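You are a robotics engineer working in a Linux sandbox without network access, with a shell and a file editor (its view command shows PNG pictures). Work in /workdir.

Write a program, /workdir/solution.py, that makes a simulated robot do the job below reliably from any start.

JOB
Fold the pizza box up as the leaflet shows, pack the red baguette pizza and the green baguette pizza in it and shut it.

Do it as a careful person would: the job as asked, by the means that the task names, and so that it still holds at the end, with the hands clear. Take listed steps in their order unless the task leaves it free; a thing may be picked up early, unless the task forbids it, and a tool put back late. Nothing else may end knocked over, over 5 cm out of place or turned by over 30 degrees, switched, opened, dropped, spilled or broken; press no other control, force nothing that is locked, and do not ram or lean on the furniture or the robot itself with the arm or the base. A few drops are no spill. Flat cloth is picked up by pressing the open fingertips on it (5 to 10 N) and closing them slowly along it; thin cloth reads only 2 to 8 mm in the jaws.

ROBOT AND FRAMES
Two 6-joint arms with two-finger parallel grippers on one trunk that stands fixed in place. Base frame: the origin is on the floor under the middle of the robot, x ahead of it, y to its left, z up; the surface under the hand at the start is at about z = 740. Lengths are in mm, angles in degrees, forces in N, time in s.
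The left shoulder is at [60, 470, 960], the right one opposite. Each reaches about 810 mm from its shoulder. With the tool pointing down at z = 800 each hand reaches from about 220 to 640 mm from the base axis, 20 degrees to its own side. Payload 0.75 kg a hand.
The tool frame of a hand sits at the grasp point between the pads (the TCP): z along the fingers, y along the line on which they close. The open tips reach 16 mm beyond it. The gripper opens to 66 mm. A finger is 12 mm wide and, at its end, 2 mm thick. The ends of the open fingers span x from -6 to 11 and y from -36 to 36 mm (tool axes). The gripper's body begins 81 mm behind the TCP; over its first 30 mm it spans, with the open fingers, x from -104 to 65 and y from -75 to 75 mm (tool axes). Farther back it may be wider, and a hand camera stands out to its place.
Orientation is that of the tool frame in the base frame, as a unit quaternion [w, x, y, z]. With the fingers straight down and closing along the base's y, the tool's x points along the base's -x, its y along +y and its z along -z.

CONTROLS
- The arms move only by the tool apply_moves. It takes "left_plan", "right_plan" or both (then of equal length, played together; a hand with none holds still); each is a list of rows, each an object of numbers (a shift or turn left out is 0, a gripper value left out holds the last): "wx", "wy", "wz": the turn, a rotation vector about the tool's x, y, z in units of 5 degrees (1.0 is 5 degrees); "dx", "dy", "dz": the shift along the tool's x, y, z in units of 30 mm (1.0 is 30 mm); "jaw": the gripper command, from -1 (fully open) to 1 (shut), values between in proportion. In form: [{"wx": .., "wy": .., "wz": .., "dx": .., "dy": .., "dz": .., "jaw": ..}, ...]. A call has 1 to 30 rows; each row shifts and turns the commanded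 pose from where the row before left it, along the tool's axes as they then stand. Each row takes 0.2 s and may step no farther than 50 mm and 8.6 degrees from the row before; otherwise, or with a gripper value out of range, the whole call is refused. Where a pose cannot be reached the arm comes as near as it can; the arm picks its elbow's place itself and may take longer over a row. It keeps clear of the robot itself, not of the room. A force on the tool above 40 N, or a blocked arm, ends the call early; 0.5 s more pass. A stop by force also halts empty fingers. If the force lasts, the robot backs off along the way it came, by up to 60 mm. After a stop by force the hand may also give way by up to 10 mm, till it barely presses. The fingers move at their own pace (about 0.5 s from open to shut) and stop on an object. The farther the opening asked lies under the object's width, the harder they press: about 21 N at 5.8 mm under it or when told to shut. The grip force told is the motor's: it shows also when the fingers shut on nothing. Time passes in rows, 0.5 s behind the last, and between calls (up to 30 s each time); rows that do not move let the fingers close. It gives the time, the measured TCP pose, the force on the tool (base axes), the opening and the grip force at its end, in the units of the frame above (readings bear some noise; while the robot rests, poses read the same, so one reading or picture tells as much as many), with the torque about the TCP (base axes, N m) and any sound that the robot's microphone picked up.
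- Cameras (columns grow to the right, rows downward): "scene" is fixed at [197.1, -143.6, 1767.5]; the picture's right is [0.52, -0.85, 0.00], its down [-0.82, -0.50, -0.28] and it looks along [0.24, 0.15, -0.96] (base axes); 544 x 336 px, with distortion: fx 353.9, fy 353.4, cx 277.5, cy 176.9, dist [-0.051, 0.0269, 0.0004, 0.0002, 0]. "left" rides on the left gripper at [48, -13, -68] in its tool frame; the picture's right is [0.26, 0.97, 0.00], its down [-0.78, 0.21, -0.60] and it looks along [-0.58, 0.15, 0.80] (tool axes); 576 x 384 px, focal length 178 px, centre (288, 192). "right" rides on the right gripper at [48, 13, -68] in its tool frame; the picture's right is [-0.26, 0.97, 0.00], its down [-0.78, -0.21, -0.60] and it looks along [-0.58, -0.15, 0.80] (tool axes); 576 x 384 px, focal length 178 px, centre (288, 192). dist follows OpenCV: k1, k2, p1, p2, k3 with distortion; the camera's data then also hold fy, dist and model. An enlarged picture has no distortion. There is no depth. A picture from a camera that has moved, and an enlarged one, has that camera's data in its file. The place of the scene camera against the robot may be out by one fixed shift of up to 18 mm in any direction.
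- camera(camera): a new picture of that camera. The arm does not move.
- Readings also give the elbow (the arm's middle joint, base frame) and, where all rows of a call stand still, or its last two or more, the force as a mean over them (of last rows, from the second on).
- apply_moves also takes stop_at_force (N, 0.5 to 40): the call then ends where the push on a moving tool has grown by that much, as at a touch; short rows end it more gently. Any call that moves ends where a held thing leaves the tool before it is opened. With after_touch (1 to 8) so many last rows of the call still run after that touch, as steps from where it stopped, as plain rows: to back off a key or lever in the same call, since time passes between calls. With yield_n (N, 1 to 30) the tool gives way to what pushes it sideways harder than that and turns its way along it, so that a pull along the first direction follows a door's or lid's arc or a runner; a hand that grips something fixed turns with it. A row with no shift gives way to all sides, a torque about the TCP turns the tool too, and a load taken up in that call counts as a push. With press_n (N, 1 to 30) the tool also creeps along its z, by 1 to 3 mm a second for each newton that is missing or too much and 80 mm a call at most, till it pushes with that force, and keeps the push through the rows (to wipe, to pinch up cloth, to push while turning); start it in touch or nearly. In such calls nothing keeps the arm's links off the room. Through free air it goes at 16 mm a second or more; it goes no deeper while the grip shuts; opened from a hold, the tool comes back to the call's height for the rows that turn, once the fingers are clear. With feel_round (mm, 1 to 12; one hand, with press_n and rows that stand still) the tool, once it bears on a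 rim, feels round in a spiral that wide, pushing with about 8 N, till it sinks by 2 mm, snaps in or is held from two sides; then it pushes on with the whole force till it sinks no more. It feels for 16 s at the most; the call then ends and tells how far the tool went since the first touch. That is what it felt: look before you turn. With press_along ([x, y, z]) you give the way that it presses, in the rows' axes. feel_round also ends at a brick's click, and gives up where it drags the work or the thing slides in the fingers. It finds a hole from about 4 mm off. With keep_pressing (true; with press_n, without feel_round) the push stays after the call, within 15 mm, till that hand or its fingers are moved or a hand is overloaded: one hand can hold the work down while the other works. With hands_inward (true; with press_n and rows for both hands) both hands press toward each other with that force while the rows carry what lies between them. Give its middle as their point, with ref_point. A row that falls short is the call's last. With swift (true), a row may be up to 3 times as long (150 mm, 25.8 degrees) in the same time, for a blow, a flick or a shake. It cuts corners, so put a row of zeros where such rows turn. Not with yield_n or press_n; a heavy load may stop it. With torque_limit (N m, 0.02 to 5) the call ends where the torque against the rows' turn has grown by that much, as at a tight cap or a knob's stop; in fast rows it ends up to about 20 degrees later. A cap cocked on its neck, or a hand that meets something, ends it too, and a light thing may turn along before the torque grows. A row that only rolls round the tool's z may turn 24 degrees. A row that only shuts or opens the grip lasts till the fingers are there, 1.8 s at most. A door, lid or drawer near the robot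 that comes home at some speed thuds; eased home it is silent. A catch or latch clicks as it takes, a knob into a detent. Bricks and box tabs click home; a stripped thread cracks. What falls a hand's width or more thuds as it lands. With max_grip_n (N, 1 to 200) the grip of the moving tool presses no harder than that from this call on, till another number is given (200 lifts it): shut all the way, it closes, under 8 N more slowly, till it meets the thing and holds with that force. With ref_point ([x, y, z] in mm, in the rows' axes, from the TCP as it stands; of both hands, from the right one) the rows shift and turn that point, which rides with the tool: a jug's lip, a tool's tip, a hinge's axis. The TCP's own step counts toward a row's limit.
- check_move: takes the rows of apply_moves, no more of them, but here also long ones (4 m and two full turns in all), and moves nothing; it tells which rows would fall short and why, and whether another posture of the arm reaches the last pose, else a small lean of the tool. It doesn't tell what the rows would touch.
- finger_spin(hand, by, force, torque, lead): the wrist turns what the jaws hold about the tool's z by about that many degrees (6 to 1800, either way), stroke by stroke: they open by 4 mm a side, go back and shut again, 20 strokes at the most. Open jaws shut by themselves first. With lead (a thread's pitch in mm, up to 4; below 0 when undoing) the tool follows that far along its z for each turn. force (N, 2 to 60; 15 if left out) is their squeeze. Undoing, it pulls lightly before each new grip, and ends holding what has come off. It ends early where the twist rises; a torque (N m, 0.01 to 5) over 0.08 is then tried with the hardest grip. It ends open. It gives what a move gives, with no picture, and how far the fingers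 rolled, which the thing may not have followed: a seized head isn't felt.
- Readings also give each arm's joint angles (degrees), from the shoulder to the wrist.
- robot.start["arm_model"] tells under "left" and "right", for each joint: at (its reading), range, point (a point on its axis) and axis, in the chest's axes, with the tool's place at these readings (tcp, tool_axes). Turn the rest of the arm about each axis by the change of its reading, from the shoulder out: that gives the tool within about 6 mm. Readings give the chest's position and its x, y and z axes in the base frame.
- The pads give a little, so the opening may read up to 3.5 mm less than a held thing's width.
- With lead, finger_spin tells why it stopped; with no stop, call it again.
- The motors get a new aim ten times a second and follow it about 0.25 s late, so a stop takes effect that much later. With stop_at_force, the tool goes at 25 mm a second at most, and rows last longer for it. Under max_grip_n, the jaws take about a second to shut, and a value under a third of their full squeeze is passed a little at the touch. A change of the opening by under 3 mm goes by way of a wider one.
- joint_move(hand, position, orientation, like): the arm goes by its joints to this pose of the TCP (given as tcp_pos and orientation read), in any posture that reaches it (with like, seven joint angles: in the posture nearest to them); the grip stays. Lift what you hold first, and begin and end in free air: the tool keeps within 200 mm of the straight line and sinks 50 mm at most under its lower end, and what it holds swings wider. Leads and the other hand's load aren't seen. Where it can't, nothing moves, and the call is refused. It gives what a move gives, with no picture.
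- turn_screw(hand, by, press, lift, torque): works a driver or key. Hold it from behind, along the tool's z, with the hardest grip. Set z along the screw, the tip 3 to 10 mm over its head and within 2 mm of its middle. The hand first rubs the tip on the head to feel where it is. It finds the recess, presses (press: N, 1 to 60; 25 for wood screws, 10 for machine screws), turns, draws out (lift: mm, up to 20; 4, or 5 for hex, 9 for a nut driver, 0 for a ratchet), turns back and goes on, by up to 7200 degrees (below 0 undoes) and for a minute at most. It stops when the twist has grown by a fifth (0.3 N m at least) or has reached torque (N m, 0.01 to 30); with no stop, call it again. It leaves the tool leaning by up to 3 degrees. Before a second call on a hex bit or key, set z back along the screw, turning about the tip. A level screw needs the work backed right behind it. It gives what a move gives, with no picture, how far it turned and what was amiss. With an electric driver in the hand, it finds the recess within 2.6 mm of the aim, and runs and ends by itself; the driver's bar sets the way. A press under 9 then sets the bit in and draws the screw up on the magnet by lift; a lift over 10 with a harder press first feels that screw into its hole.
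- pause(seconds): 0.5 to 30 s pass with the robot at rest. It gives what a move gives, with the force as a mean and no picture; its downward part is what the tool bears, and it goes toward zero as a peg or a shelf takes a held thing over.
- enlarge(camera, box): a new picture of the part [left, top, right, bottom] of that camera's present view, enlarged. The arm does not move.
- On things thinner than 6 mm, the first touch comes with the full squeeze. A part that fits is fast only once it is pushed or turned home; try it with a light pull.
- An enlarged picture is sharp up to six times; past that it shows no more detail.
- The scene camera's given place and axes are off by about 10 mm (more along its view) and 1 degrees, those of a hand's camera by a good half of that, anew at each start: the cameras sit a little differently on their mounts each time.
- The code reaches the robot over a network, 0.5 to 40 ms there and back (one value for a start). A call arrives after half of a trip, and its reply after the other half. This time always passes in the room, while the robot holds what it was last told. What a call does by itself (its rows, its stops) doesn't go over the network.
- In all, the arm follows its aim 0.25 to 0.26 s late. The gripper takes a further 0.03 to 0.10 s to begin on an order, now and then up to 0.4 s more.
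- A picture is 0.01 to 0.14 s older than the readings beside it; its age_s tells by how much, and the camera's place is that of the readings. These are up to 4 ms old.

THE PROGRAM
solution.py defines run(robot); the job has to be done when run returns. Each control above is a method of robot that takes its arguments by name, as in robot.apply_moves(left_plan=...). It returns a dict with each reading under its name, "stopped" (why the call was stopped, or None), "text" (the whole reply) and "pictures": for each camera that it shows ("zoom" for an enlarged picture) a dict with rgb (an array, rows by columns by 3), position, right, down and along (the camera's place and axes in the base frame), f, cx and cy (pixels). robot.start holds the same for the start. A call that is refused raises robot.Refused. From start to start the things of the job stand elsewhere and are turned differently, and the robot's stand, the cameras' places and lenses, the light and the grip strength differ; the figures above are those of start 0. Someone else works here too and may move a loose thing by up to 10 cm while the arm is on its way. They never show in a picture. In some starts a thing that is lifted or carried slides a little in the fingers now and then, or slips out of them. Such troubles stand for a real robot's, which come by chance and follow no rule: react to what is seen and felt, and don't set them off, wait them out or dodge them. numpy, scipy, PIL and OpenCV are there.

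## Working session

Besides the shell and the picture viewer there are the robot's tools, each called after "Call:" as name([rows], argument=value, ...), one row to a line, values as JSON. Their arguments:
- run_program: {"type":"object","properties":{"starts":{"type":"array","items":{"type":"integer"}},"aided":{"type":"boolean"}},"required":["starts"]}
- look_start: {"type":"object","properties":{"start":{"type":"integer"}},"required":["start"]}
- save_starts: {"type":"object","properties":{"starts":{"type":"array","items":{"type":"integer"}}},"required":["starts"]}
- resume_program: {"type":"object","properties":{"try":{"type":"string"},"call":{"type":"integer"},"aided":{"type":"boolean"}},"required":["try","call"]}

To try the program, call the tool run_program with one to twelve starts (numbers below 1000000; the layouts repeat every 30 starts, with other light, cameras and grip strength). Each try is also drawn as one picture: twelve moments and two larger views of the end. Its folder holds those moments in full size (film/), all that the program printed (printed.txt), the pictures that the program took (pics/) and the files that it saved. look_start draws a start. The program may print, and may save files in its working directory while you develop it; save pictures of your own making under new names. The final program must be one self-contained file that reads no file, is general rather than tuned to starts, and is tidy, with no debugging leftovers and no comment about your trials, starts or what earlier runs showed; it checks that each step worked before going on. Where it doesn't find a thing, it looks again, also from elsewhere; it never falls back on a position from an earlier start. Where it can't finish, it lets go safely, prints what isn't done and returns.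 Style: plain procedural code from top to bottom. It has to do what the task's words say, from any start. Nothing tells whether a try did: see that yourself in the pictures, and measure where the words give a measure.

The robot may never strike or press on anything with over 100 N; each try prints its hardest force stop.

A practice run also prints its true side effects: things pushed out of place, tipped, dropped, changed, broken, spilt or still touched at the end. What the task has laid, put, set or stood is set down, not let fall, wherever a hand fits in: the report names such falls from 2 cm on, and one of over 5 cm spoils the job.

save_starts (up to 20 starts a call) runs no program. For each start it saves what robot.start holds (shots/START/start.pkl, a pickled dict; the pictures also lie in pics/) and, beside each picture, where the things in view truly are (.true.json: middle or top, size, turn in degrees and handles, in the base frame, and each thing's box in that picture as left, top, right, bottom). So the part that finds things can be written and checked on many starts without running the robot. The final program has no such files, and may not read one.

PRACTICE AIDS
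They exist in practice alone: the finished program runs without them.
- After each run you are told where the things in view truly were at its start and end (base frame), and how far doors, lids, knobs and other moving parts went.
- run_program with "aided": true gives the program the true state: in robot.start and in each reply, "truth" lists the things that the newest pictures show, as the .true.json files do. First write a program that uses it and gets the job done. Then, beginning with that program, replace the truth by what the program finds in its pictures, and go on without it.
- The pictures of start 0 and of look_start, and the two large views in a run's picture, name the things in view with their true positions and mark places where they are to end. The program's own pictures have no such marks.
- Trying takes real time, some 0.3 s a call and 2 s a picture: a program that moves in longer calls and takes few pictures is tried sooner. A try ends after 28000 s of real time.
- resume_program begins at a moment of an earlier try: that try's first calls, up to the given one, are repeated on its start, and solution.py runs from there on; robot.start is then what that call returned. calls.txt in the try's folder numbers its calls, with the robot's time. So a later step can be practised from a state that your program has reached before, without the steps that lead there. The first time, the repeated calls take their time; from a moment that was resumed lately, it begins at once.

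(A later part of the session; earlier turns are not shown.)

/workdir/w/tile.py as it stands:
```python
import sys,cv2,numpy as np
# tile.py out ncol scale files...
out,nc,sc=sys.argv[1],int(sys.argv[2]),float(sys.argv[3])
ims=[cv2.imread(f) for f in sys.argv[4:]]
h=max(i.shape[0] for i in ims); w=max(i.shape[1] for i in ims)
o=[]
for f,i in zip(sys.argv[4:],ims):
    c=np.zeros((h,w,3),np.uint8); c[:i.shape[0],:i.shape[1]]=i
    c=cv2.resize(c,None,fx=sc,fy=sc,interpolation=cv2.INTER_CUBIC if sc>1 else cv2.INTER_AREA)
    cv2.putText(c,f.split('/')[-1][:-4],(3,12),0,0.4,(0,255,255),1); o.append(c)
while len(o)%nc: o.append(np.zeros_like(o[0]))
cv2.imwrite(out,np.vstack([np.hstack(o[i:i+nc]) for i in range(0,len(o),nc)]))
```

Call:
run_program(starts=[22,7,2], aided=true)

```text
start 22: the program ran to its end; ended at 1313 s after 723 calls; force stops 1, the hardest at 40 N; side effects: none; picture: runs/085_start22/film.png
truly, at the start (base frame, mm): pizza box middle [382.0, 96.0, 741.0], turned 2.0 degrees; red baguette pizza middle [612.0, -184.0, 761.0], turned -52.0 degrees; pizza box inside top [382.0, 98.0, 743.0], turned 2.0 degrees; green baguette pizza middle [573.0, -129.0, 761.0], turned -57.0 degrees; pizza box left back ear middle [260.0, 215.0, 741.0], turned to 0.0 degrees (shut 90.0, open 0.0); pizza box left side middle [264.0, 92.0, 741.0], turned to -0.0 degrees (shut 90.0, open 0.0); pizza box back wall middle [378.0, 219.0, 741.0], turned to -0.0 degrees (shut 90.0, open 0.0); pizza box left lid wing middle [267.0, 337.0, 741.0], turned to 0.0 degrees (shut 90.0, open 0.0); pizza box lid middle [375.0, 337.0, 741.0], turned to 0.0 degrees (shut 90.0, open 0.0); pizza box right back ear middle [496.0, 222.0, 741.0], turned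 to 0.0 degrees (shut 90.0, open 0.0); pizza box right side middle [500.0, 99.0, 741.0], turned to 0.0 degrees (shut 90.0, open 0.0); pizza box left front ear middle [267.0, -30.0, 741.0], turned to -0.0 degrees (shut 90.0, open 0.0); pizza box front wall middle [385.0, -27.0, 741.0], turned to -0.0 degrees (shut 90.0, open 0.0); pizza box wall top middle [386.0, -57.0, 741.0], turned to -0.0 degrees (shut 90.0, open 0.0); pizza box right lid wing middle [483.0, 344.0, 741.0], turned to 0.0 degrees (shut 90.0, open 0.0); pizza box inner wall middle [387.0, -87.0, 741.0], turned to -0.0 degrees (shut 90.0, open 0.0)
truly, at the end (base frame, mm): pizza box middle [409.0, 113.0, 741.0], turned 0.0 degrees; red baguette pizza middle [612.0, -184.0, 761.0], turned -52.0 degrees; pizza box inside top [409.0, 115.0, 743.0], turned 0.0 degrees; green baguette pizza middle [573.0, -129.0, 761.0], turned -57.0 degrees; red napkin middle [386.0, -402.0, 757.0], its own corners [[403.0, -472.0, 741.0], [484.0, -377.0, 764.0], [423.0, -279.0, 741.0], [307.0, -412.0, 741.0]], 34% lying open; pizza box lid flap middle [406.0, 468.0, 742.0], turned to 0.0 degrees (shut 90.0, open 0.0); pizza box left lid wing middle [299.0, 357.0, 742.0], turned to 0.2 degrees (shut 90.0, open 0.0); brown pot lid middle [441.0, 652.0, 747.0], turned 90.0 degrees; pizza box lid middle [407.0, 354.0, 741.0], turned to -0.0 degrees (shut 90.0, open 0.0); brown pot lid middle [441.0, 740.0, 747.0], turned 90.0 degrees; blue pot lid middle [536.0, 652.0, 747.0], turned 90.0 degrees; pizza box right lid wing middle [515.0, 359.0, 742.0], turned to 0.3 degrees (shut 90.0, open 0.0); pizza box left back ear middle [343.0, 203.0, 771.0], turned to 94.7 degrees (shut 90.0, open 0.0); red pot lid middle [536.0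, 740.0, 747.0], turned 90.0 degrees; pizza box back wall middle [408.0, 236.0, 741.0], turned to 0.0 degrees (shut 90.0, open 0.0); yellow dish cloth middle [614.0, -403.0, 754.0], its own corners [[714.0, -404.0, 751.0], [663.0, -365.0, 741.0], [511.0, -377.0, 741.0], [633.0, -517.0, 742.0]], 37% lying open
truly, parts that move: pizza box left back ear turns from 90 (shut) to 0 (open) degrees: 0 at the start, -13 to 162.4 on the way, 94.7 at the end; pizza box left side turns from 90 (shut) to 0 (open) degrees: -0 at the start, -0 to 142.2 on the way, 84.7 at the end; pizza box back wall turns from 90 (shut) to 0 (open) degrees: -0 at the start, -0.6 to 1 on the way, 0 at the end; pizza box left lid wing turns from 90 (shut) to 0 (open) degrees: 0 at the start, 0 to 0.2 on the way, 0.2 at the end; pizza box lid turns from 90 (shut) to 0 (open) degrees: 0 at the start, -0.3 to 0.7 on the way, -0 at the end; pizza box right back ear turns from 90 (shut) to 0 (open) degrees: 0 at the start, -12.3 to 165.6 on the way, 96.7 at the end; pizza box right side turns from 90 (shut) to 0 (open) degrees: 0 at the start, 0 to 141.9 on the way, 84.4 at the end; pizza box left front ear turns from 90 (shut) to 0 (open) degrees: -0 at the start, -12.8 to 164.8 on the way, 97.3 at the end
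cal 18 0.19 0.28 380,93,1 edge 264.0 ['green', 'red'] 132s
c49 lift fs l11 369,91,2 q97 fs=10
c64 lift fs l12 366,89,2 q97 fs=33
   STOP 86 stopped in row 8 (left hand): the held thing left the tool; the comman
c81 bend fs l12 363,92,0 q97 fs=84
c103 drag  l11 418,102,-10 q97 
c114 lift ns l12 431,97,-10 q97 ns=8
   STOP 139 stopped in row 4 (left hand): the force on the tool passed its limit a
the arm stopped: stopped in row 4 (left hand): the force on the tool passed its limit at 40 N (the readings are from after the stop); the commanded pose is now the measured one
c131 lift ns l10 437,96,-10 q97 
c147 lift ns l10 449,91,-9 q98 ns=29
c164 drag  l6 403,106,0 q97 
c175 bend ns l10 402,105,0 q97 ns=83
c189 ear fbe l11 401,103,0 q96 fs=68 fbe=98
c211 ear nbe l10 401,103,0 q94 ns=68 nbe=96
c233 ear ffe r9 402,103,0 q93 ffe=93
c255 ear nfe r11 402,103,0 q92 nfe=98
c277 bend fs l12 396,102,-1 q91 fs=85
c291 bend ns l12 400,101,-1 q90 ns=84
c306 lift I r11 402,109,-2 q91 
c321 front r11 402,110,-2 q89 F=51
c347 wall r7 402,111,-2 q93 T=71 I=41
the right hand is caught
c384 wall r7 391,141,-3 q93 
c419 drag  l12 401,101,0 q93 
the right hand is caught
c430 wall r9 386,133,-1 q92 
c465 drag  l12 403,100,0 q92 
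the right hand is caught
c476 wall r9 393,134,0 q91 F=47 I=6 nfe=93 ffe=89
c508 drag  l12 401,103,0 q88 
the right hand is caught
c519 wall r9 410,118,0 q88 F=50 nfe=97
c551 drag  l12 404,103,0 q89 
the right hand is caught
c562 wall r8 395,137,1 q89 I=1
c594 drag  l12 403,104,0 q84 ffe=93
the right hand is caught
c605 wall r8 411,118,0 q89 T=78
c637 drag  l12 400,102,-1 q89 
the right hand is caught
c648 wall r9 408,116,-1 q89 
c680 drag  l12 401,101,0 q92 
the right hand is caught
c691 wall r9 407,110,0 q89 
EXC Trouble('the front wall does not lock') [('fold_front', 1867), ('until', 1831)]
[409, 113, 741] 0.0 ns=85? fs=84? nfe=97? ffe=89? nbe=95 fbe=97? F=52? T=20? I=64?
END 1676s cpu 131 sim 1312.0 calls 723

start 7: the program ran to its end; ended at 348 s after 196 calls; force stops 6, the hardest at 41 N; side effects: none; picture: runs/085_start7/film.png
truly, at the start (base frame, mm): pizza box middle [454.0, 203.0, 741.0], turned 0.0 degrees; red baguette pizza middle [377.0, -86.0, 761.0], turned 63.0 degrees; pizza box inside top [454.0, 205.0, 743.0], turned 0.0 degrees; green baguette pizza middle [342.0, -145.0, 761.0], turned 58.0 degrees; serving board middle [359.0, -115.0, 746.0], turned 60.0 degrees; pizza box inner wall middle [455.0, 20.0, 741.0], turned to -0.0 degrees (shut 90.0, open 0.0); pizza box left front ear middle [337.0, 80.0, 741.0], turned to -0.0 degrees (shut 90.0, open 0.0); pizza box wall top middle [455.0, 50.0, 741.0], turned to -0.0 degrees (shut 90.0, open 0.0); pizza box left side middle [336.0, 202.0, 741.0], turned to 0.0 degrees (shut 90.0, open 0.0); pizza box front wall middle [455.0, 80.0, 741.0], turned to -0.0 degrees (shut 90.0, open 0.0); red napkin middle [336.0, -352.0, 757.0], its own corners [[353.0,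 -422.0, 741.0], [434.0, -327.0, 764.0], [373.0, -229.0, 741.0], [257.0, -362.0, 741.0]], 34% lying open; pizza box left back ear middle [336.0, 325.0, 741.0], turned to 0.0 degrees (shut 90.0, open 0.0); pizza box back wall middle [454.0, 326.0, 741.0], turned to -0.0 degrees (shut 90.0, open 0.0); pizza box right front ear middle [573.0, 81.0, 741.0], turned to -0.0 degrees (shut 90.0, open 0.0); yellow dish cloth middle [564.0, -353.0, 754.0], its own corners [[664.0, -354.0, 751.0], [613.0, -315.0, 741.0], [461.0, -327.0, 741.0], [583.0, -467.0, 742.0]], 37% lying open; pizza box right side middle [572.0, 203.0, 741.0], turned to 0.0 degrees (shut 90.0, open 0.0)
truly, at the end (base frame, mm): pizza box middle [459.0, 190.0, 741.0], turned 1.0 degrees; red baguette pizza middle [377.0, -86.0, 761.0], turned 63.0 degrees; pizza box inside top [459.0, 191.0, 743.0], turned 1.0 degrees; green baguette pizza middle [342.0, -145.0, 761.0], turned 58.0 degrees; red napkin middle [336.0, -352.0, 757.0], its own corners [[353.0, -422.0, 741.0], [434.0, -327.0, 764.0], [373.0, -229.0, 741.0], [257.0, -362.0, 741.0]], 34% lying open; pizza box left lid wing middle [347.0, 432.0, 742.0], turned to 0.3 degrees (shut 90.0, open 0.0); pizza box left back ear middle [339.0, 310.0, 742.0], turned to 0.2 degrees (shut 90.0, open 0.0); pizza box lid middle [455.0, 431.0, 742.0], turned to -0.0 degrees (shut 90.0, open 0.0); yellow dish cloth middle [564.0, -353.0, 754.0], its own corners [[664.0, -354.0, 751.0], [613.0, -315.0, 741.0], [461.0, -327.0, 741.0], [583.0, -467.0, 742.0]], 37% lying open; pizza box lid flap middle [453.0, 544.0, 742.0], turned to 0.1 degrees (shut 90.0, open 0.0); serving board middle [359.0, -115.0, 746.0], turned 60.0 degrees; pizza box back wall middle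 [457.0, 313.0, 742.0], turned to 0.0 degrees (shut 90.0, open 0.0); brown pot lid middle [391.0, 702.0, 747.0], turned 90.0 degrees; pizza box left side middle [341.0, 187.0, 742.0], turned to 0.6 degrees (shut 90.0, open 0.0)
truly, parts that move: pizza box inner wall turns from 90 (shut) to 0 (open) degrees: -0 at the start, -0.2 to -0 on the way, -0.2 at the end; pizza box left front ear turns from 90 (shut) to 0 (open) degrees: -0 at the start, -0 to 0.5 on the way, 0.3 at the end; pizza box wall top turns from 90 (shut) to 0 (open) degrees: -0 at the start, -0.2 to -0 on the way, -0.2 at the end; pizza box left side turns from 90 (shut) to 0 (open) degrees: 0 at the start, 0 to 0.7 on the way, 0.6 at the end; pizza box front wall turns from 90 (shut) to 0 (open) degrees: -0 at the start, -0 to 1 on the way, 0.3 at the end; pizza box left back ear turns from 90 (shut) to 0 (open) degrees: 0 at the start, 0 to 0.3 on the way, 0.2 at the end; pizza box back wall turns from 90 (shut) to 0 (open) degrees: -0 at the start, -0 to 0.3 on the way, 0 at the end; pizza box right front ear turns from 90 (shut) to 0 (open) degrees: -0 at the start, -16.5 to 0.6 on the way, -4 at the end
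cal 18 0.23 0.35 451,202,0 edge 216.0 ['red', 'green'] 122s
   STOP 58 stopped in row 4 (left hand): the force on the tool passed its limit a
the arm stopped: stopped in row 4 (left hand): the force on the tool passed its limit at 40 N (the readings are from after the stop); the commanded pose is now the measured one
c49 lift fs l11 442,200,1 q99 
   STOP 75 stopped in row 4 (left hand): the force on the tool passed its limit a
the arm stopped: stopped in row 4 (left hand): the force on the tool passed its limit at 40 N (the readings are from after the stop); the commanded pose is now the measured one
c66 lift fs l11 430,198,1 q98 
c83 lift fs l12 417,198,1 q98 fs=8
c98 lift fs l11 417,194,1 q97 fs=34
c114 bend fs l12 420,197,2 q92 fs=-8 ffe=-4 !fbe:-4/2
   STOP 141 stopped in row 3 (left hand): the force on the tool passed its limit a
the arm stopped: stopped in row 3 (left hand): the force on the tool passed its limit at 40 N (the readings are from after the stop); the commanded pose is now the measured one
c132 lift fs l12 423,196,2 q91  !fbe:-4/2
   STOP 156 stopped in row 4 (left hand): the force on the tool passed its limit a
the arm stopped: stopped in row 4 (left hand): the force on the tool passed its limit at 40 N (the readings are from after the stop); the commanded pose is now the measured one
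c149 lift fs l12 437,192,1 q93  !fbe:-4/2
   STOP 171 stopped in row 4 (left hand): the force on the tool passed its limit a
the arm stopped: stopped in row 4 (left hand): the force on the tool passed its limit at 40 N (the readings are from after the stop); the commanded pose is now the measured one
c164 lift fs l12 448,191,1 q93  !fbe:-4/2
   STOP 186 stopped in row 4 (left hand): the force on the tool passed its limit a
the arm stopped: stopped in row 4 (left hand): the force on the tool passed its limit at 41 N (the readings are from after the stop); the commanded pose is now the measured one
c179 lift fs l11 456,189,1 q93 
EXC Trouble('the far side does not stay folded') [('fold_sides', 1845), ('crease', 1836), ('until', 1831)]
[459, 190, 741] 1.0 fs=85? ffe=-4? fbe=-4?
END 472s cpu 30 sim 346.1 calls 196

start 2: the program ran to its end; ended at 1862 s after 969 calls; force stops 0; side effects: none; picture: runs/085_start2/film.png
truly, at the start (base frame, mm): pizza box middle [354.0, 122.0, 741.0], turned -10.0 degrees; red baguette pizza middle [568.0, -178.0, 761.0], turned -81.0 degrees; pizza box inside top [354.0, 123.0, 743.0], turned -10.0 degrees; green baguette pizza middle [561.0, -110.0, 761.0], turned -86.0 degrees; pizza box inner wall middle [323.0, -58.0, 741.0], turned to -0.0 degrees (shut 90.0, open 0.0); pizza box left side middle [237.0, 142.0, 741.0], turned to 0.0 degrees (shut 90.0, open 0.0); pizza box wall top middle [328.0, -29.0, 741.0], turned to -0.0 degrees (shut 90.0, open 0.0); pizza box front wall middle [333.0, 0.0, 741.0], turned to -0.0 degrees (shut 90.0, open 0.0); pizza box back wall middle [374.0, 243.0, 741.0], turned to -0.0 degrees (shut 90.0, open 0.0); pizza box right side middle [470.0, 102.0, 741.0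], turned to 0.0 degrees (shut 90.0, open 0.0); pizza box left front ear middle [216.0, 21.0, 741.0], turned to -0.0 degrees (shut 90.0, open 0.0); pizza box left back ear middle [258.0, 262.0, 741.0], turned to 0.0 degrees (shut 90.0, open 0.0); pizza box right front ear middle [449.0, -19.0, 741.0], turned to -0.0 degrees (shut 90.0, open 0.0); pizza box right back ear middle [491.0, 222.0, 741.0], turned to 0.0 degrees (shut 90.0, open 0.0); serving board middle [564.0, -144.0, 746.0], turned -84.0 degrees; red napkin middle [336.0, -402.0, 757.0], its own corners [[353.0, -472.0, 741.0], [434.0, -377.0, 764.0], [373.0, -279.0, 741.0], [257.0, -412.0, 741.0]], 34% lying open
truly, at the end (base frame, mm): pizza box middle [426.0, 124.0, 742.0], turned 0.0 degrees; red baguette pizza middle [577.0, -182.0, 761.0], turned -82.0 degrees; pizza box inside top [426.0, 126.0, 743.0], turned 0.0 degrees; green baguette pizza middle [571.0, -115.0, 761.0], turned -87.0 degrees; red napkin middle [336.0, -402.0, 757.0], its own corners [[353.0, -472.0, 741.0], [434.0, -377.0, 764.0], [373.0, -279.0, 741.0], [257.0, -412.0, 741.0]], 34% lying open; brown pot lid middle [391.0, 652.0, 747.0], turned 90.0 degrees; pizza box lid flap middle [427.0, 479.0, 742.0], turned to 0.0 degrees (shut 90.0, open 0.0); pizza box left lid wing middle [319.0, 369.0, 742.0], turned to 0.1 degrees (shut 90.0, open 0.0); brown pot lid middle [391.0, 740.0, 747.0], turned 90.0 degrees; pizza box lid middle [427.0, 366.0, 741.0], turned to 0.0 degrees (shut 90.0, open 0.0); blue pot lid middle [486.0, 652.0, 747.0], turned 90.0 degrees; yellow dish cloth middle [564.0, -403.0, 754.0], its own corners [[664.0, -404.0, 751.0], [613.0, -365.0, 741.0], [461.0, -377.0, 741.0], [583.0, -517.0, 742.0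]], 37% lying open; red pot lid middle [486.0, 740.0, 747.0], turned 90.0 degrees; pizza box right lid wing middle [534.0, 369.0, 742.0], turned to 0.2 degrees (shut 90.0, open 0.0); pizza box left back ear middle [360.0, 214.0, 772.0], turned to 97.6 degrees (shut 90.0, open 0.0); pizza box back wall middle [426.0, 248.0, 741.0], turned to -0.0 degrees (shut 90.0, open 0.0)
truly, parts that move: pizza box inner wall turns from 90 (shut) to 0 (open) degrees: -0 at the start, -0 to 32 on the way, 15.9 at the end; pizza box left side turns from 90 (shut) to 0 (open) degrees: 0 at the start, 0 to 138.3 on the way, 82.3 at the end; pizza box wall top turns from 90 (shut) to 0 (open) degrees: -0 at the start, -0.3 to 82.6 on the way, 46.9 at the end; pizza box front wall turns from 90 (shut) to 0 (open) degrees: -0 at the start, -0.2 to 95.2 on the way, 53.3 at the end; pizza box back wall turns from 90 (shut) to 0 (open) degrees: -0 at the start, -0.5 to 0.6 on the way, -0 at the end; pizza box right side turns from 90 (shut) to 0 (open) degrees: 0 at the start, 0 to 141 on the way, 83.9 at the end; pizza box left front ear turns from 90 (shut) to 0 (open) degrees: -0 at the start, -7.6 to 167.4 on the way, 99 at the end; pizza box left back ear turns from 90 (shut) to 0 (open) degrees: 0 at the start, -7.5 to 167.2 on the way, 97.6 at the end
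cal 16 0.20 0.29 356,120,-10 edge 210.0 ['green', 'red'] 135s
c50 lift fs l12 347,120,-9 q94 fs=9
c65 lift fs l12 337,123,-9 q90 fs=31
c81 bend fs l12 335,124,-9 q88 fs=83
c96 drag  l11 402,103,-10 q97 
c107 lift ns l12 401,107,-12 q97 
c124 lift ns l12 413,104,-11 q97 ns=8
c141 lift ns l11 418,99,-13 q97 ns=32
c158 bend ns l6 416,102,-12 q97 ns=81
c176 ear fbe l11 415,102,-12 q96 fs=68 fbe=94
c198 ear nbe l11 415,101,-12 q96 ns=65 nbe=99
c220 ear ffe r10 416,101,-12 q95 ffe=95
c242 ear nfe r11 415,101,-12 q94 nfe=99
c264 bend fs l8 415,106,-12 q94 fs=84
c278 bend ns l12 417,107,-12 q89 ns=71
c292 bend ns l12 419,107,-12 q89 
c307 lift I r9 425,118,-13 q89 I=7
c325 front r12 425,119,-13 q86 F=48
c350 bend ns l12 427,119,-13 q88 I=11
c364 bend ns l12 428,120,-13 q87 
c380 drag  l12 401,98,1 q86 
the right hand is caught
c391 wall r10 415,128,0 q83 T=58 ns=80
c420 bend fs l12 416,128,1 q83 
c434 bend ns l12 418,128,1 q83 I=15
c448 bend ns l12 420,128,1 q82 F=44
c464 drag  l12 400,99,0 q83 I=23
the right hand is caught
c475 wall r10 411,120,-1 q91 F=56 T=33
c506 bend ns l12 411,121,-1 q90 
c520 bend ns l12 413,120,-1 q90 
c536 drag  l12 398,99,1 q91 
the right hand is caught
c547 wall r10 416,113,1 q90 
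c577 bend ns l12 418,114,1 q90 
c591 bend ns l12 417,114,1 q90 
the right hand is caught
c606 wall r7 421,124,0 q89 
c636 bend ns l12 423,125,0 q90 
c650 bend ns l12 423,124,-1 q90 T=36
c666 drag  l12 402,100,0 q92 
the right hand is caught
c677 wall r9 417,112,0 q90 
c707 bend ns l12 419,108,0 q90 
c721 bend ns l12 419,106,-1 q90 
c737 drag  l12 400,103,1 q91 
the right hand is caught
c748 wall r9 415,117,1 q89 
c778 bend ns l12 415,114,0 q89 
c792 bend ns l12 416,114,0 q90 
the right hand is caught
c807 wall r7 417,122,-1 q89 
c837 bend ns l12 419,122,-1 q89 T=40
c851 bend ns l12 418,120,-1 q89 
c867 drag  l12 403,102,0 q91 
the right hand is caught
c878 wall r9 424,117,1 q90 I=19
c908 bend ns l12 424,115,1 q90 
c922 bend ns l12 423,113,0 q90 
the right hand is caught
c937 wall r7 429,122,0 q89 
EXC Trouble('the front wall does not lock') [('fold_front', 1867), ('until', 1831)]
[426, 124, 742] 0.0 ns=82? fs=84? nfe=99? ffe=95? nbe=98 fbe=93? F=53? T=47? I=16?
END 2295s cpu 149 sim 1861.2 calls 969
```

```bash
cd /workdir; cat /tmp/mock_all.txt | cut -c1-420 | sed 's/\[cal [^]]*\] [0-9]*s\]//; s/\[TEXT click click\]//; s/\[END[^]]*\]//'; tail -n 2 runs/085_start22/log.txt; sed -n '/BEGIN 321/,/BEGIN 419/p' runs/085_start22/log.txt
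```

```text
6  >400,220,0 earfbe:l4 earnbe:l4 >385,220,-20 earffe:r2 >385,220,10 >385,220,-20 >385,115,0  >415,115,0 packred:r3 lidl4:l4 [DONE]  69s
9  >415,190,-10 >370,190,-10 >400,190,0 frontr-0:r-0 >400,100,0  >415,100,0 >385,85,0 packred:r3 packgreen:r3 lidl4:l4 [DONE]  43s
13  >370,130,-10 >385,130,-10 >400,100,0  >415,100,0 packred:r-2 >385,85,0 packgreen:r-4 lidl4:l4 [DONE]  27s
20  bendns:l-2 >400,205,0 >385,205,-20 >400,205,10 >400,205,-20 >385,115,-10  packred:r2 packgreen:r2 lidl4:l4 [DONE]  45s
21  [the left hand cannot reach [440. 202. 766.]] [the left hand cannot reach [474. 213. 810.]] bendns:l-3 [the left hand cannot reach [440. 202. 766.]] [the left hand cannot reach [474. 213. 810.]] bendns:l-3 [the left hand cannot reach [440. 202. 766.]] [the left hand cannot reach [474. 213. 810.]] bendns:l-3 [the left hand cannot reach [440. 202. 766.]] [
27  bendns:l4 >400,190,10 >355,190,0 earffe:r2 >400,190,10 >355,190,0 >400,205,-10 >400,100,0  >415,100,0 >385,100,0 packred:r1 packgreen:r1 lidl4:l4 [DONE]  32s
28  >415,175,10 >370,175,-10 >400,175,0 >385,175,-20 >400,100,0  >415,100,0 >385,85,0 packred:r3 packgreen:r3 lidl4:l4 [DONE]  36s
16  >385,190,10 >355,190,-10 >400,190,10 >355,190,-10 >400,100,0  >385,100,-10 packred:r3 lidl4:l4 [DONE]  30s
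29  >400,100,0  >415,100,0 >400,100,0 packred:r-2 >400,85,10 packgreen:r-10 lidl4:l4 [DONE]  24s
5  >400,70,0  packred:r3 lidl4:l4 [DONE]  28s
4  >400,115,0 >400,100,0  packred:r-2 >385,85,0 packgreen:r-4 lidl4:l4 [DONE]  27s
15  >400,100,0  packred:r-2 >385,85,0 packgreen:r-4 lidl4:l4 [DONE]  30s
17  >400,100,0  >385,85,0 packred:r3 lidl4:l4 [DONE]  29s
18  >400,115,0 >400,130,10  >400,100,0 >385,85,0 packred:r3 lidl4:l4 [DONE]  37s
1  liftfs:l4 liftfs:l4 bendfs:l4 >400,115,0 >385,115,0  >400,100,0 packred:r-2 >400,85,10 packgreen:r-10 lidl4:l4 [DONE]  36s
3  >400,145,0 >400,145,-10 >385,100,0  packred:r1 packgreen:r1 lidl4:l4 [DONE]  35s
8  >430,115,0 >400,100,0 >385,115,0  >415,100,0 >385,85,0 packred:r3 lidl4:l4 [DONE]  38s
10  >400,145,0 >355,145,0 >400,145,0 >385,160,-10 >400,85,0  packred:r2 lidl4:l4 [DONE]  36s
11  >400,160,0 >400,160,-10 >400,100,0  >385,85,0 packred:r3 packgreen:r3 lidl4:l4 [DONE]  33s
12  >415,100,-10 >400,115,10  >415,100,0 >385,85,0 packred:r3 lidl4:l4 [DONE]  27s
14  >415,115,0 >385,130,0 >415,130,10 >400,100,-10  packred:r3 packgreen:r4 lidl4:l4 [DONE]  28s
19  >400,100,0  packred:r-2 >385,85,0 packgreen:r-4 lidl4:l4 [DONE]  21s
23  >400,100,0  packred:r-2 >385,85,0 packgreen:r-4 lidl4:l4 [DONE]  25s
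24  >385,115,0  packred:r-2 >385,85,0 packgreen:r-4 lidl4:l4 [DONE]  32s
25  >400,70,0  packred:r3 packgreen:r3 lidl4:l4 [DONE]  35s
26  >400,100,0  packred:r-2 >385,85,0 packgreen:r-4 lidl4:l4 [DONE]  17s
2  >385,100,-10  >400,100,0 packred:r-2 >385,85,0 packgreen:r-4 lidl4:l4 [DONE]  23s
{'joint_move': [6, 6.187240362167358], 'apply_moves': [589, 1259.445746421814], 'camera': [42, 66.87451076507568], 'enlarge': [69, 62.37481164932251], 'pause': [17, 126.53805756568909]}
END 1676s cpu 131 sim 1312.0 calls 723
BEGIN 321 front
  l holds -51,21,3 e 1,-1,0 f 1,1,24 o 0,19 T=0
  r  4,-180,21 e -4,3,1 f -4,-6,6 o 65,0 
  r  4,-161,34 e -4,3,2 f -1,-5,-2 o 66,1 F=8 T=6 I=10
  r  -1,-142,72 e 1,-5,-4 f 2,-2,-4 o 65,1 F=30 T=8
  r  -3,-121,94 e 3,-3,0 f 1,-2,-2 o 65,1 F=49
  r  -5,-89,114 e 5,-4,-5 f -1,-4,0 o 65,1 F=73
  r  -3,-58,113 e 3,-1,-1 f -1,-5,2 o 65,0 ffe=95 F=91
  r  0,-204,88 e 0,2,5 f 1,1,-2 o 65,0 ffe=93 F=50 T=1 I=6
check (np.float64(0.8840960802552718), np.float64(0.8852952101908818), array([-0.1,  0.1,  0. ]))
TRUE [403, 113, 741] -1.0 ns=84? fs=84? nfe=97? ffe=93? nbe=95 fbe=97? F=49? I=6?
c321 front r11 402,110,-2 q89 F=51
BEGIN 347 wall
  l holds 3,13,4 e 0,2,1 f 0,0,21 o 0,21 
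  r  -17,-173,63 e -1,0,-1 f -2,-2,1 o 65,0 F=60
  r  -18,-149,68 e 0,-1,-3 f -2,-3,1 o 65,0 F=72
  r  -20,-131,65 e 2,-1,0 f -2,-3,1 o 65,0 F=85
  r  -21,-112,61 e 3,-2,1 f -2,-8,3 o 65,0 nfe=111 ffe=108 F=92 T=13 I=14
  r  -21,-107,57 e 3,-1,0 f -2,-6,6 o 65,0 nfe=118 ffe=113 T=25 I=16
  r  -21,-100,49 e 3,-2,2 f -1,-3,7 o 66,2 nfe=114 T=48
  r  -20,-96,44 e 2,3,2 f -6,-8,12 o 56,1 nfe=101 ffe=99 T=58 I=32
  r  -16,-85,45 e -2,2,-5 f -8,-8,15 o 42,1 T=60 I=38
  r  -12,-90,23 e -6,8,8 f -2,0,4 o 39,2 ns=88 fs=88 nfe=89 ffe=89 F=88 T=80 I=65
  r  -11,-88,23 e -7,6,1 f -3,-1,4 o 35,2 I=67
  r  -10,-88,21 e -8,3,-2 f -2,-1,4 o 27,1 T=84 I=73
  r  -12,-79,16 e -5,-1,-10 f -4,-10,7 o 36,4 nfe=92 ffe=92 F=90 T=80 I=65
  r  -12,-79,15 e -6,-2,-8 f 1,-5,8 o 36,4 
  r shut -12,-87,11 e -6,2,-5 f 3,-3,9 o 19,21 nfe=90 ffe=90 T=82 I=84
  r squeezed -12,-88,11 e -6,3,-4 f 3,-5,10 o 16,23 T=76 I=94
  r shut -20,-92,7 e 2,-1,-1 f 2,0,7 o 8,24 T=71 I=109
  r squeezed -20,-92,7 e 2,-1,-1 f 3,-1,4 o 8,24 
  r held -20,-92,7 e 2,-1,-1 f 2,0,5 o 8,24 
check (np.float64(0.8658848293545917), np.float64(0.8689635728089853), array([-0.1,  0. ,  0. ]))
TRUE [404, 114, 741] -1.0 ns=85? fs=84? nfe=89? ffe=88? nbe=95 fbe=97? F=52? T=46? I=64?
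c347 wall r7 402,111,-2 q93 T=71 I=41
BEGIN 384 wall
  l holds 1,15,3 e 2,1,1 f 0,1,22 o 0,20 
  r  -19,-170,63 e 1,-4,-2 f -2,-2,0 o 66,0 
  r  -18,-147,67 e 0,-3,-1 f -2,-2,1 o 66,0 
  r  -20,-129,67 e 2,-2,-2 f -2,-3,0 o 66,0 
  r  -29,-110,60 e 11,-5,2 f -1,-3,1 o 66,0 
  r  -25,-106,50 e 7,-2,8 f -2,-2,1 o 66,0 
  r  -21,-106,43 e 3,4,8 f -2,-2,1 o 66,0 F=50
  r  -10,-104,38 e -8,11,8 f -3,-3,1 o 56,0 F=46
  r  -10,-99,37 e -8,15,3 f -6,-11,7 o 49,23 F=53 T=19 I=94
  r  -9,-91,36 e -9,10,-5 f -10,-14,12 o 48,22 F=63 T=15 I=96
  r  -9,-84,33 e -9,2,-9 f -7,-12,12 o 48,25 fs=86 nfe=98 ffe=100 F=72 I=98
  r  -9,-81,31 e -9,-3,-12 f -4,-8,12 o 47,25 ns=89 fs=89 nfe=105 ffe=107 F=78 I=100
  r  -8,-77,26 e -9,-3,-19 f -7,-18,19 o 46,22 ns=90 fs=92 ffe=110 F=82 I=102
the right hand is caught
check (np.float64(0.924011821551276), np.float64(0.9248136667763358), array([0.1, 0.1, 0. ]))
TRUE [392, 144, 742] -2.0 ns=85? fs=84? nfe=96? ffe=93? nbe=95 fbe=97? F=52? T=30? I=64?
c384 wall r7 391,141,-3 q93 
BEGIN 419 drag 
```

```bash
cd /workdir; sed -n '/BEGIN 391/,/BEGIN 420/p' runs/085_start2/log.txt; grep -l "squeezed" runs/0[67]*/printed.txt | tr '\n' ' '; for r in $(grep -l "squeezed" runs/0[67]*/printed.txt | tail -3); do echo == $r; grep -B14 -A8 -m1 "squeezed" $r | cut -c1-130; done
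```

```text
BEGIN 391 wall
  l holds 49,14,4 e 0,1,0 f 0,1,23 o 0,22 
  r  -18,-172,63 e 0,-2,-1 f -3,-2,1 o 66,0 F=60
  r  -18,-149,68 e 0,-2,-2 f -2,-2,1 o 66,0 F=72
  r  -21,-129,64 e 3,-3,0 f -2,-2,0 o 66,0 F=86
  r  -22,-113,61 e 4,-2,1 f -2,-7,2 o 66,0 nfe=113 ffe=115 F=93 T=11 I=16
  r  -21,-105,56 e 3,-2,1 f -2,-6,7 o 66,0 ns=78 nfe=124 ffe=140 F=95 T=21 I=20
  r  -21,-99,50 e 3,-3,1 f -2,-2,8 o 66,0 fs=81 nfe=120 ffe=134 T=43
  r  -21,-95,49 e 3,2,-2 f -10,-12,19 o 56,0 nfe=115 ffe=128 T=54
  r  -18,-86,52 e 0,2,-12 f -16,-18,27 o 42,0 ns=80 nfe=117 ffe=123 T=58
the right hand is caught
check (np.float64(0.7876372933874296), np.float64(0.7854130250790101), array([-0. , -0.1, -0. ]))
TRUE [412, 131, 741] 0.0 ns=81? fs=81? nfe=99? ffe=95? nbe=98 fbe=93? F=53? T=33? I=9?
c391 wall r10 415,128,0 q83 T=58 ns=80
BEGIN 420 bend fs
runs/064_start22/printed.txt runs/065_start22/printed.txt runs/066_start22/printed.txt runs/067_start22/printed.txt runs/068_start22/printed.txt runs/069_start22/printed.txt runs/071_start22/printed.txt == runs/068_start22/printed.txt
  r  -20,-58,115 e 2,-1,-2 f -2,-3,2 o 66,0 F=82 T=8 I=30
  r  -17,-205,87 e -1,3,7 f 1,2,-1 o 66,0 F=45 T=1 I=19
  r  -19,-175,66 e 1,-2,2 f 0,-1,-1 o 66,0 F=53
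  r  -20,-150,82 e 2,-1,-3 f -3,-3,0 o 65,0 F=68
  r  -19,-124,83 e 1,-1,0 f -2,-3,0 o 65,0 F=81 T=4 I=22
  r  -19,-102,78 e 1,-1,0 f -1,-4,1 o 65,0 F=90 T=6 I=27
  r  -19,-90,69 e 1,-1,1 f -1,-4,3 o 66,0 ffe=96 T=13 I=38
  r  -19,-84,57 e 1,1,1 f -1,-2,4 o 66,2 T=15 I=55
  r  -19,-82,39 e 1,4,7 f -3,-3,4 o 63,0 I=85
  r  -16,-80,30 e -2,4,3 f -2,-2,4 o 54,1 nfe=95 ffe=92 T=12 I=105
  r  -15,-83,22 e -3,6,4 f -2,-1,4 o 45,2 nfe=90 ffe=90 I=123
  r  -15,-81,25 e -3,0,-3 f -3,-1,4 o 37,1 I=125
  r  -15,-83,23 e -3,-2,-4 f -2,1,3 o 29,7 T=20
  r  -15,-87,22 e -3,-6,-6 f 0,-2,1 o 20,21 ns=86 fs=86 T=33
  r squeezed -15,-93,21 e -3,0,-5 f 1,-4,8 o 8,20 T=58 I=122
  r held -15,-93,21 e -3,0,-5 f 0,-5,8 o 8,21 T=59
LOOK  397 [398, 107, 741] 0.0 ns=85 fs=85 nfe=88 ffe=89 nbe=95 fbe=96 F=52 T=33 I=72
[ck 16 call 398] 
== runs/069_start22/printed.txt
  r  -22,-57,112 e 4,-2,0 f -3,-6,2 o 66,0 ffe=95 F=91 T=8
  r  -17,-207,88 e -1,5,5 f 1,1,-1 o 66,0 ffe=92 F=50 T=1 I=7
  r  -18,-174,63 e 0,0,-1 f -1,-3,1 o 66,0 F=59
  r  -20,-149,67 e 2,-1,-1 f -2,-2,1 o 66,0 F=72
  r  -21,-130,65 e 3,-2,0 f -2,-3,1 o 66,0 F=85
  r  -22,-114,61 e 4,0,1 f -2,-6,3 o 65,0 nfe=104 ffe=104 F=91 T=11 I=14
  r  -21,-106,56 e 3,-2,2 f -2,-6,6 o 66,0 nfe=113 ffe=111 T=28 I=17
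  r  -21,-100,48 e 3,-2,3 f -2,-3,8 o 66,1 T=50
  r  -21,-95,43 e 3,2,3 f -6,-7,12 o 56,1 nfe=99 ffe=98 T=64 I=25
  r  -17,-85,44 e -1,2,-3 f -8,-5,14 o 43,1 ns=87 fs=87 nfe=100 T=69 I=31
  r  -11,-88,26 e -7,7,5 f -4,-2,5 o 39,1 ns=90 fs=90 nfe=90 ffe=90 F=88 T=96 I=42
  r  -10,-87,25 e -8,5,-1 f -2,-1,6 o 34,2 I=48
  r  -10,-90,22 e -8,5,-3 f -2,-1,4 o 27,2 I=61
  r  -10,-88,22 e -7,-5,-6 f 1,-2,0 o 20,26 I=64
  r squeezed -11,-88,22 e -7,-5,-6 f 2,-2,1 o 20,25 T=95 I=66
  r again -19,-88,21 e 1,-5,-4 f 2,-1,6 o 20,24 
  r squeezed -19,-88,21 e 1,-5,-4 f 1,-2,6 o 20,24 T=93 I=69
  r again -23,-88,20 e 5,-5,-4 f -1,-4,6 o 20,24 
  r squeezed -23,-88,20 e 5,-5,-4 f -1,-3,5 o 20,23 T=90 I=72
  r again -24,-88,19 e 6,-5,-3 f 1,-2,9 o 18,26 T=84 I=81
  r held -24,-89,19 e 6,-4,-3 f 0,-1,7 o 18,24 T=81 I=85
LOOK  335 [399, 105, 741] 0.0 ns=85 fs=85 nfe=89 ffe=89 nbe=96 fbe=96 F=52 T=55 I=48
[ck 16 call 336] 
== runs/071_start22/printed.txt
  r  0,-173,64 e 0,-1,-2 f -2,-2,1 o 66,0 F=60
  r  -2,-149,67 e 2,-2,-1 f -2,-3,1 o 66,0 F=73
  r  -3,-130,66 e 3,-1,-1 f -3,-3,1 o 66,0 F=85
  r  -3,-113,60 e 3,-2,2 f -1,-8,3 o 65,0 nfe=109 ffe=108 F=92 T=14 I=16
  r  -3,-106,55 e 3,-2,2 f -2,-6,5 o 66,0 nfe=113 ffe=112 T=30 I=17
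  r  -3,-101,48 e 2,-1,3 f -2,-2,6 o 66,1 T=51
  r  -2,-96,44 e 2,3,2 f -4,-5,12 o 57,1 nfe=98 ffe=98 T=66 I=21
  r  2,-86,43 e -2,2,-3 f -7,-6,12 o 42,1 ns=88 fs=88 nfe=101 ffe=100 T=76 I=23
  r  5,-88,28 e -5,6,3 f -4,0,7 o 40,2 ns=90 fs=90 nfe=93 ffe=92 T=98 I=35
  r  7,-88,20 e -7,6,4 f 0,3,3 o 34,1 I=52
  r  7,-90,21 e -7,5,-1 f -3,0,4 o 28,2 F=90 I=60
  r  5,-80,16 e -4,0,-10 f -3,-8,6 o 35,4 nfe=91 T=95 I=50
  r  5,-80,13 e -4,-1,-7 f -3,-10,8 o 35,4 
  r shut 6,-86,12 e -5,0,-6 f 3,0,8 o 23,23 ffe=90 I=66
  r squeezed 5,-86,12 e -5,1,-6 f 3,-1,6 o 22,21 T=92 I=69
  r shut 0,-87,7 e 0,-3,-1 f 2,-2,6 o 19,22 T=80 I=88
  r squeezed 0,-88,8 e 0,-3,-1 f 1,-2,5 o 18,20 T=78 I=91
  r shut -8,-89,2 e 8,-4,4 f 2,1,4 o 15,17 ns=88 fs=88 T=72 I=100
  r squeezed -8,-92,2 e 7,0,4 f -4,-7,0 o 8,24 I=108
  r held -7,-92,2 e 7,-1,4 f -3,-5,0 o 8,24 
LOOK  337 [400, 106, 741] 1.0 ns=88 fs=88 nfe=90 ffe=90 nbe=96 fbe=96 F=90 T=70 I=109
[ck 16 call 338] 
```

```bash
cd /workdir; sed -n '/BEGIN 49/,/BEGIN 114/p' runs/085_start7/log.txt | grep -v "^check\|TRUE" | cut -c1-110; sed -n '/BEGIN 114/,/BEGIN 164/p' runs/085_start22/log.txt | grep -v "^check\|TRUE"| cut -c1-110; ls runs/085_start7/pics | grep zoom.png | tr '\n' ' '
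```

```text
BEGIN 49 lift fs
  l landed (0, -1) 21 91,39,2 e 0,1,0 f 0,1,16 o 66,0 
  l level -2.1 -29 91,39,2 e 1,1,0 f 5,0,26 o 65,0 
  l level -2.7 37 91,40,3 e 0,1,0 f -4,3,24 o 66,0 
  l grip 85,42,3 e 2,-2,0 f 13,-3,23 o 41,21 
   STOP 58 stopped in row 4 (left hand): the force on the tool passed its limit a
the arm stopped: stopped in row 4 (left hand): the force on the tool passed its limit at 40 N (the readings ar
c49 lift fs l11 442,200,1 q99 
BEGIN 66 lift fs
  l landed (0, -1) 21 92,19,3 e 0,1,0 f 1,0,16 o 66,0 
  l level -2.1 -31 91,19,2 e 0,1,0 f 2,1,24 o 65,0 
  l level -2.7 37 91,19,3 e 0,1,0 f -3,3,25 o 65,0 
  l grip 85,21,3 e 2,-1,0 f 12,-2,24 o 41,21 
   STOP 75 stopped in row 4 (left hand): the force on the tool passed its limit a
the arm stopped: stopped in row 4 (left hand): the force on the tool passed its limit at 40 N (the readings ar
c66 lift fs l11 430,198,1 q98 
BEGIN 83 lift fs
  l landed (0, -1) 21 90,0,3 e 1,0,0 f -1,0,18 o 66,0 
  l level -2.1 -10 90,0,3 e 1,0,0 f 1,3,26 o 66,0 
  l grip 87,1,3 e 0,-1,0 f 11,-2,21 o 53,21 
  l 10 85,1,3 e 0,-1,0 f 8,-2,22 o 50,21 fs=14
  l 21 85,1,3 e -1,-1,0 f 8,-2,25 o 50,21 fs=24
c83 lift fs l12 417,198,1 q98 fs=8
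BEGIN 98 lift fs
  l landed (0, 1) 48 90,-19,3 e 1,-1,0 f -1,2,20 o 66,2 
  l grip 88,-19,3 e -1,-1,0 f 8,-2,19 o 50,21 fs=10
  l 12 88,-19,3 e -4,-1,0 f 9,-2,20 o 50,21 fs=23
  l 24 87,-19,2 e -4,-1,1 f 7,0,26 o 50,20 fs=35
  l 36 87,-19,2 e -4,-1,1 f 2,1,28 o 49,21 fs=48
  l 48 87,-20,2 e -4,-1,1 f 1,4,29 o 49,21 fs=59
c98 lift fs l11 417,194,1 q97 fs=34
BEGIN 114 bend fs
BEGIN 114 lift ns
  l landed (0, 1) 21 -92,21,2 e 1,0,0 f -4,3,18 o 65,0 
  l level -2.1 -37 -92,21,2 e 0,0,0 f -8,1,22 o 65,0 
  l level -2.7 -32 -92,21,2 e 1,0,0 f -5,0,18 o 65,0 
  l level -3.2 24 -91,20,2 e 0,0,0 f -2,-2,17 o 66,0 
  l grip -87,20,3 e 0,0,0 f -11,3,21 o 48,16 
  l 10 -83,20,3 e 0,0,0 f -8,2,22 o 48,15 ns=14
  l 21 -82,20,3 e 0,0,-1 f -5,0,19 o 47,15 ns=24
c114 lift ns l12 431,97,-10 q97 ns=8
BEGIN 131 lift ns
  l landed (0, 1) 41 -91,21,2 e 0,-1,0 f 0,0,16 o 65,0 
  l grip -88,21,2 e 1,-1,0 f -8,2,22 o 57,14 
  l 10 -88,21,3 e 1,-1,0 f -6,1,20 o 55,16 ns=22
   STOP 139 stopped in row 4 (left hand): the force on the tool passed its limit a
the arm stopped: stopped in row 4 (left hand): the force on the tool passed its limit at 40 N (the readings ar
c131 lift ns l10 437,96,-10 q97 
BEGIN 147 lift ns
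  l landed (0, 1) 41 -91,21,2 e 0,-1,0 f -3,3,18 o 66,0 
  l grip -88,21,2 e 1,-1,0 f -9,3,21 o 55,15 
  l 10 -88,21,3 e 2,-1,0 f -8,1,20 o 54,14 ns=23
  l 20 -89,21,2 e 3,-1,1 f -7,1,18 o 50,14 ns=33
  l 31 -89,22,2 e 5,-1,1 f -7,-1,20 o 50,15 ns=43
  l 41 -89,22,2 e 5,-1,0 f -8,3,20 o 49,14 ns=54
c147 lift ns l10 449,91,-9 q98 ns=29
BEGIN 164 drag 
005_zoom.png 060_zoom.png 064_zoom.png 081_zoom.png 084_zoom.png 101_zoom.png 103_zoom.png 118_zoom.png 121_zoom.png 137_zoom.png 140_zoom.png 158_zoom.png 161_zoom.png 177_zoom.png 179_zoom.png 193_zoom.png 195_zoom.png 209_zoom.png 212_zoom.png 225_zoom.png 227_zoom.png 
```

```bash
cd /workdir; for r in 072 073 074 075; do echo == $r; grep -v "^\[ck\|^$" runs/${r}_start22/printed.txt | cut -c1-120 | head -22; done; python3 w/tile.py w/t.png 3 1 runs/085_start7/pics/{118,137,158}_zoom.png
```

```text
== 072
STEP seat
  l 4 -2,-91,58 e 2,0,-1 f -5,4,8 o 0,20 
  l 12 -2,-91,58 e 2,0,-1 f 0,0,15 o 0,20 
  l 20 -2,-91,58 e 2,0,-1 f -3,3,21 o 0,20 
  l 26 -2,-91,58 e 2,-1,-1 f 3,-4,28 o 0,21 
  l 30 -2,-91,58 e 2,-1,-1 f -2,3,26 o 0,20 
  l 30 -2,-91,58 e 2,0,-1 f 2,-2,34 o 0,20 
  l held -2,-91,58 e 2,-1,-1 f 2,-2,32 o 0,20 I=107
LOOK  352 [403, 104, 742] 1.0 ns=88 fs=88 nfe=90 ffe=90 nbe=96 fbe=96 F=90 T=70 I=107
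== 073
STEP resq
  r there -1,-94,20 e 1,1,-2 f -2,-4,1 o 30,0 
      [89.8, 69.6, 108.6] 30.2
  r 14 -2,-96,14 e 2,2,4 f -2,-3,1 o 14,0 
      [89.8, 69.6, 108.5] 14.2
  r o10 -2,-96,14 e 2,2,4 f -3,-4,2 o 11,2 
      [89.8, 69.6, 108.5] 10.9
  r o7 -1,-95,13 e 1,2,5 f 0,0,4 o 9,11 
      [89.9, 69.5, 109.1] 9.3
  r o4 -1,-96,13 e 1,3,5 f -3,-3,1 o 9,19 T=72
      [89.9, 71.7, 108.4] 8.7
  r o1 -1,-96,13 e 1,3,5 f -3,-3,0 o 9,19 
      [89.9, 71.7, 108.4] 8.7
  r push -1,-96,13 e 1,3,5 f -3,-2,13 o 9,18 
      [89.9, 72.2, 108.0] 8.7
  r push -1,-96,13 e 1,2,5 f 2,3,17 o 9,19 t1 
      [89.9, 72.8, 107.4] 8.7
  r o3 -1,-96,13 e 1,3,5 f -3,-2,6 o 9,19 t1 T=73 I=107
      [89.8, 73.3, 106.9] 8.7
  r o5 -1,-96,13 e 1,3,5 f -2,-3,6 o 9,19 t1 
      [89.8, 73.4, 106.8] 8.7
  r o7 -1,-96,13 e 1,3,5 f -3,-2,7 o 9,20 t1 
== 074
STEP seat
   TEXT 688.8 heard: click, click
  l 4 -1,-92,57 e 1,0,0 f -1,1,11 o 0,18 T=81 I=98
  l 12 -1,-92,57 e 1,0,0 f 0,0,15 o 0,18 
  l 20 -1,-92,57 e 1,0,0 f 1,0,20 o 0,18 T=83 I=96
  l 26 -1,-91,56 e 1,-1,1 f -1,2,23 o 0,18 T=89 I=90
  l 30 -1,-91,56 e 1,-1,1 f -1,1,30 o 0,18 
  l 30 -1,-91,56 e 1,-1,1 f 1,-2,32 o 0,18 
  l held -1,-90,56 e 1,-1,1 f 0,-2,30 o 0,19 
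LOOK  382 [400, 101, 741] 2.0 ns=89 fs=89 nfe=90? ffe=90 nbe=96 fbe=96 F=90 T=90 I=89
== 075
STEP drag
LOOK  393 [421, 101, 741] 0.0 ns=90 fs=89 nfe=90? ffe=90 nbe=96 fbe=96 F=90 T=90 I=89
  l landed (0, 1) 21 82,250,3 e 1,0,0 f 1,1,18 o 58,0 
  l level -2.1 -32 82,251,3 e 2,0,0 f 5,0,26 o 57,0 
  l level -2.7 12 82,251,3 e 1,0,0 f -1,2,25 o 58,0 
  l grip 80,251,3 e -1,-1,0 f 12,-2,19 o 51,15 
  l 10 78,251,3 e 2,-1,1 f 7,-1,25 o 50,15 fw=16
  l 21 78,251,3 e 2,-1,0 f 6,0,27 o 50,15 fw=28
LOOK  409 [416, 100, 742] 1.0 ns=90 fs=89 nfe=90? ffe=90? nbe=96 fbe=96 F=90? T=90? I=89? fw=12
  l landed (15, 1) 48 82,256,4 e 1,-1,1 f -2,1,17 o 58,1 
  l grip 80,256,3 e -1,-1,1 f 10,0,17 o 53,15 
  l 12 79,256,3 e 1,-1,1 f 4,0,27 o 52,14 fw=29
  l 24 80,255,3 e 0,-1,1 f 12,0,14 o 44,9 fw=41
  l 36 79,255,1 e -4,-1,1 f 11,-1,28 o 41,14 fw=51
  l 48 79,255,0 e -5,-1,1 f 6,0,30 o 41,14 fw=63
LOOK  424 [414, 97, 742] 2.0 ns=90 fs=89 nfe=90? ffe=90? nbe=96 fbe=96 F=90? T=90? I=89? fw=36
   STOP 797.5 stopped in row 10 (left hand): the held thing left the tool; the commanded pose is now the
  l shut 98,256,21 e -11,-1,2 f 2,-2,7 o 2,26 fw=86
  l roll 27 88,256,19 e -10,0,2 f -1,-2,8 o 2,26 fw=116
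  l roll 49 72,257,14 e -1,-1,1 f 2,0,7 o 2,26 fw=138
  l roll 54 69,256,15 e 1,-1,-2 f 2,2,20 o 2,26 t1 fw=142
LOOK  440 [412, 96, 742] 3.0 ns=90 fs=89 nfe=90? ffe=90? nbe=95 fbe=96 F=90? T=90? I=89? fw=84
```

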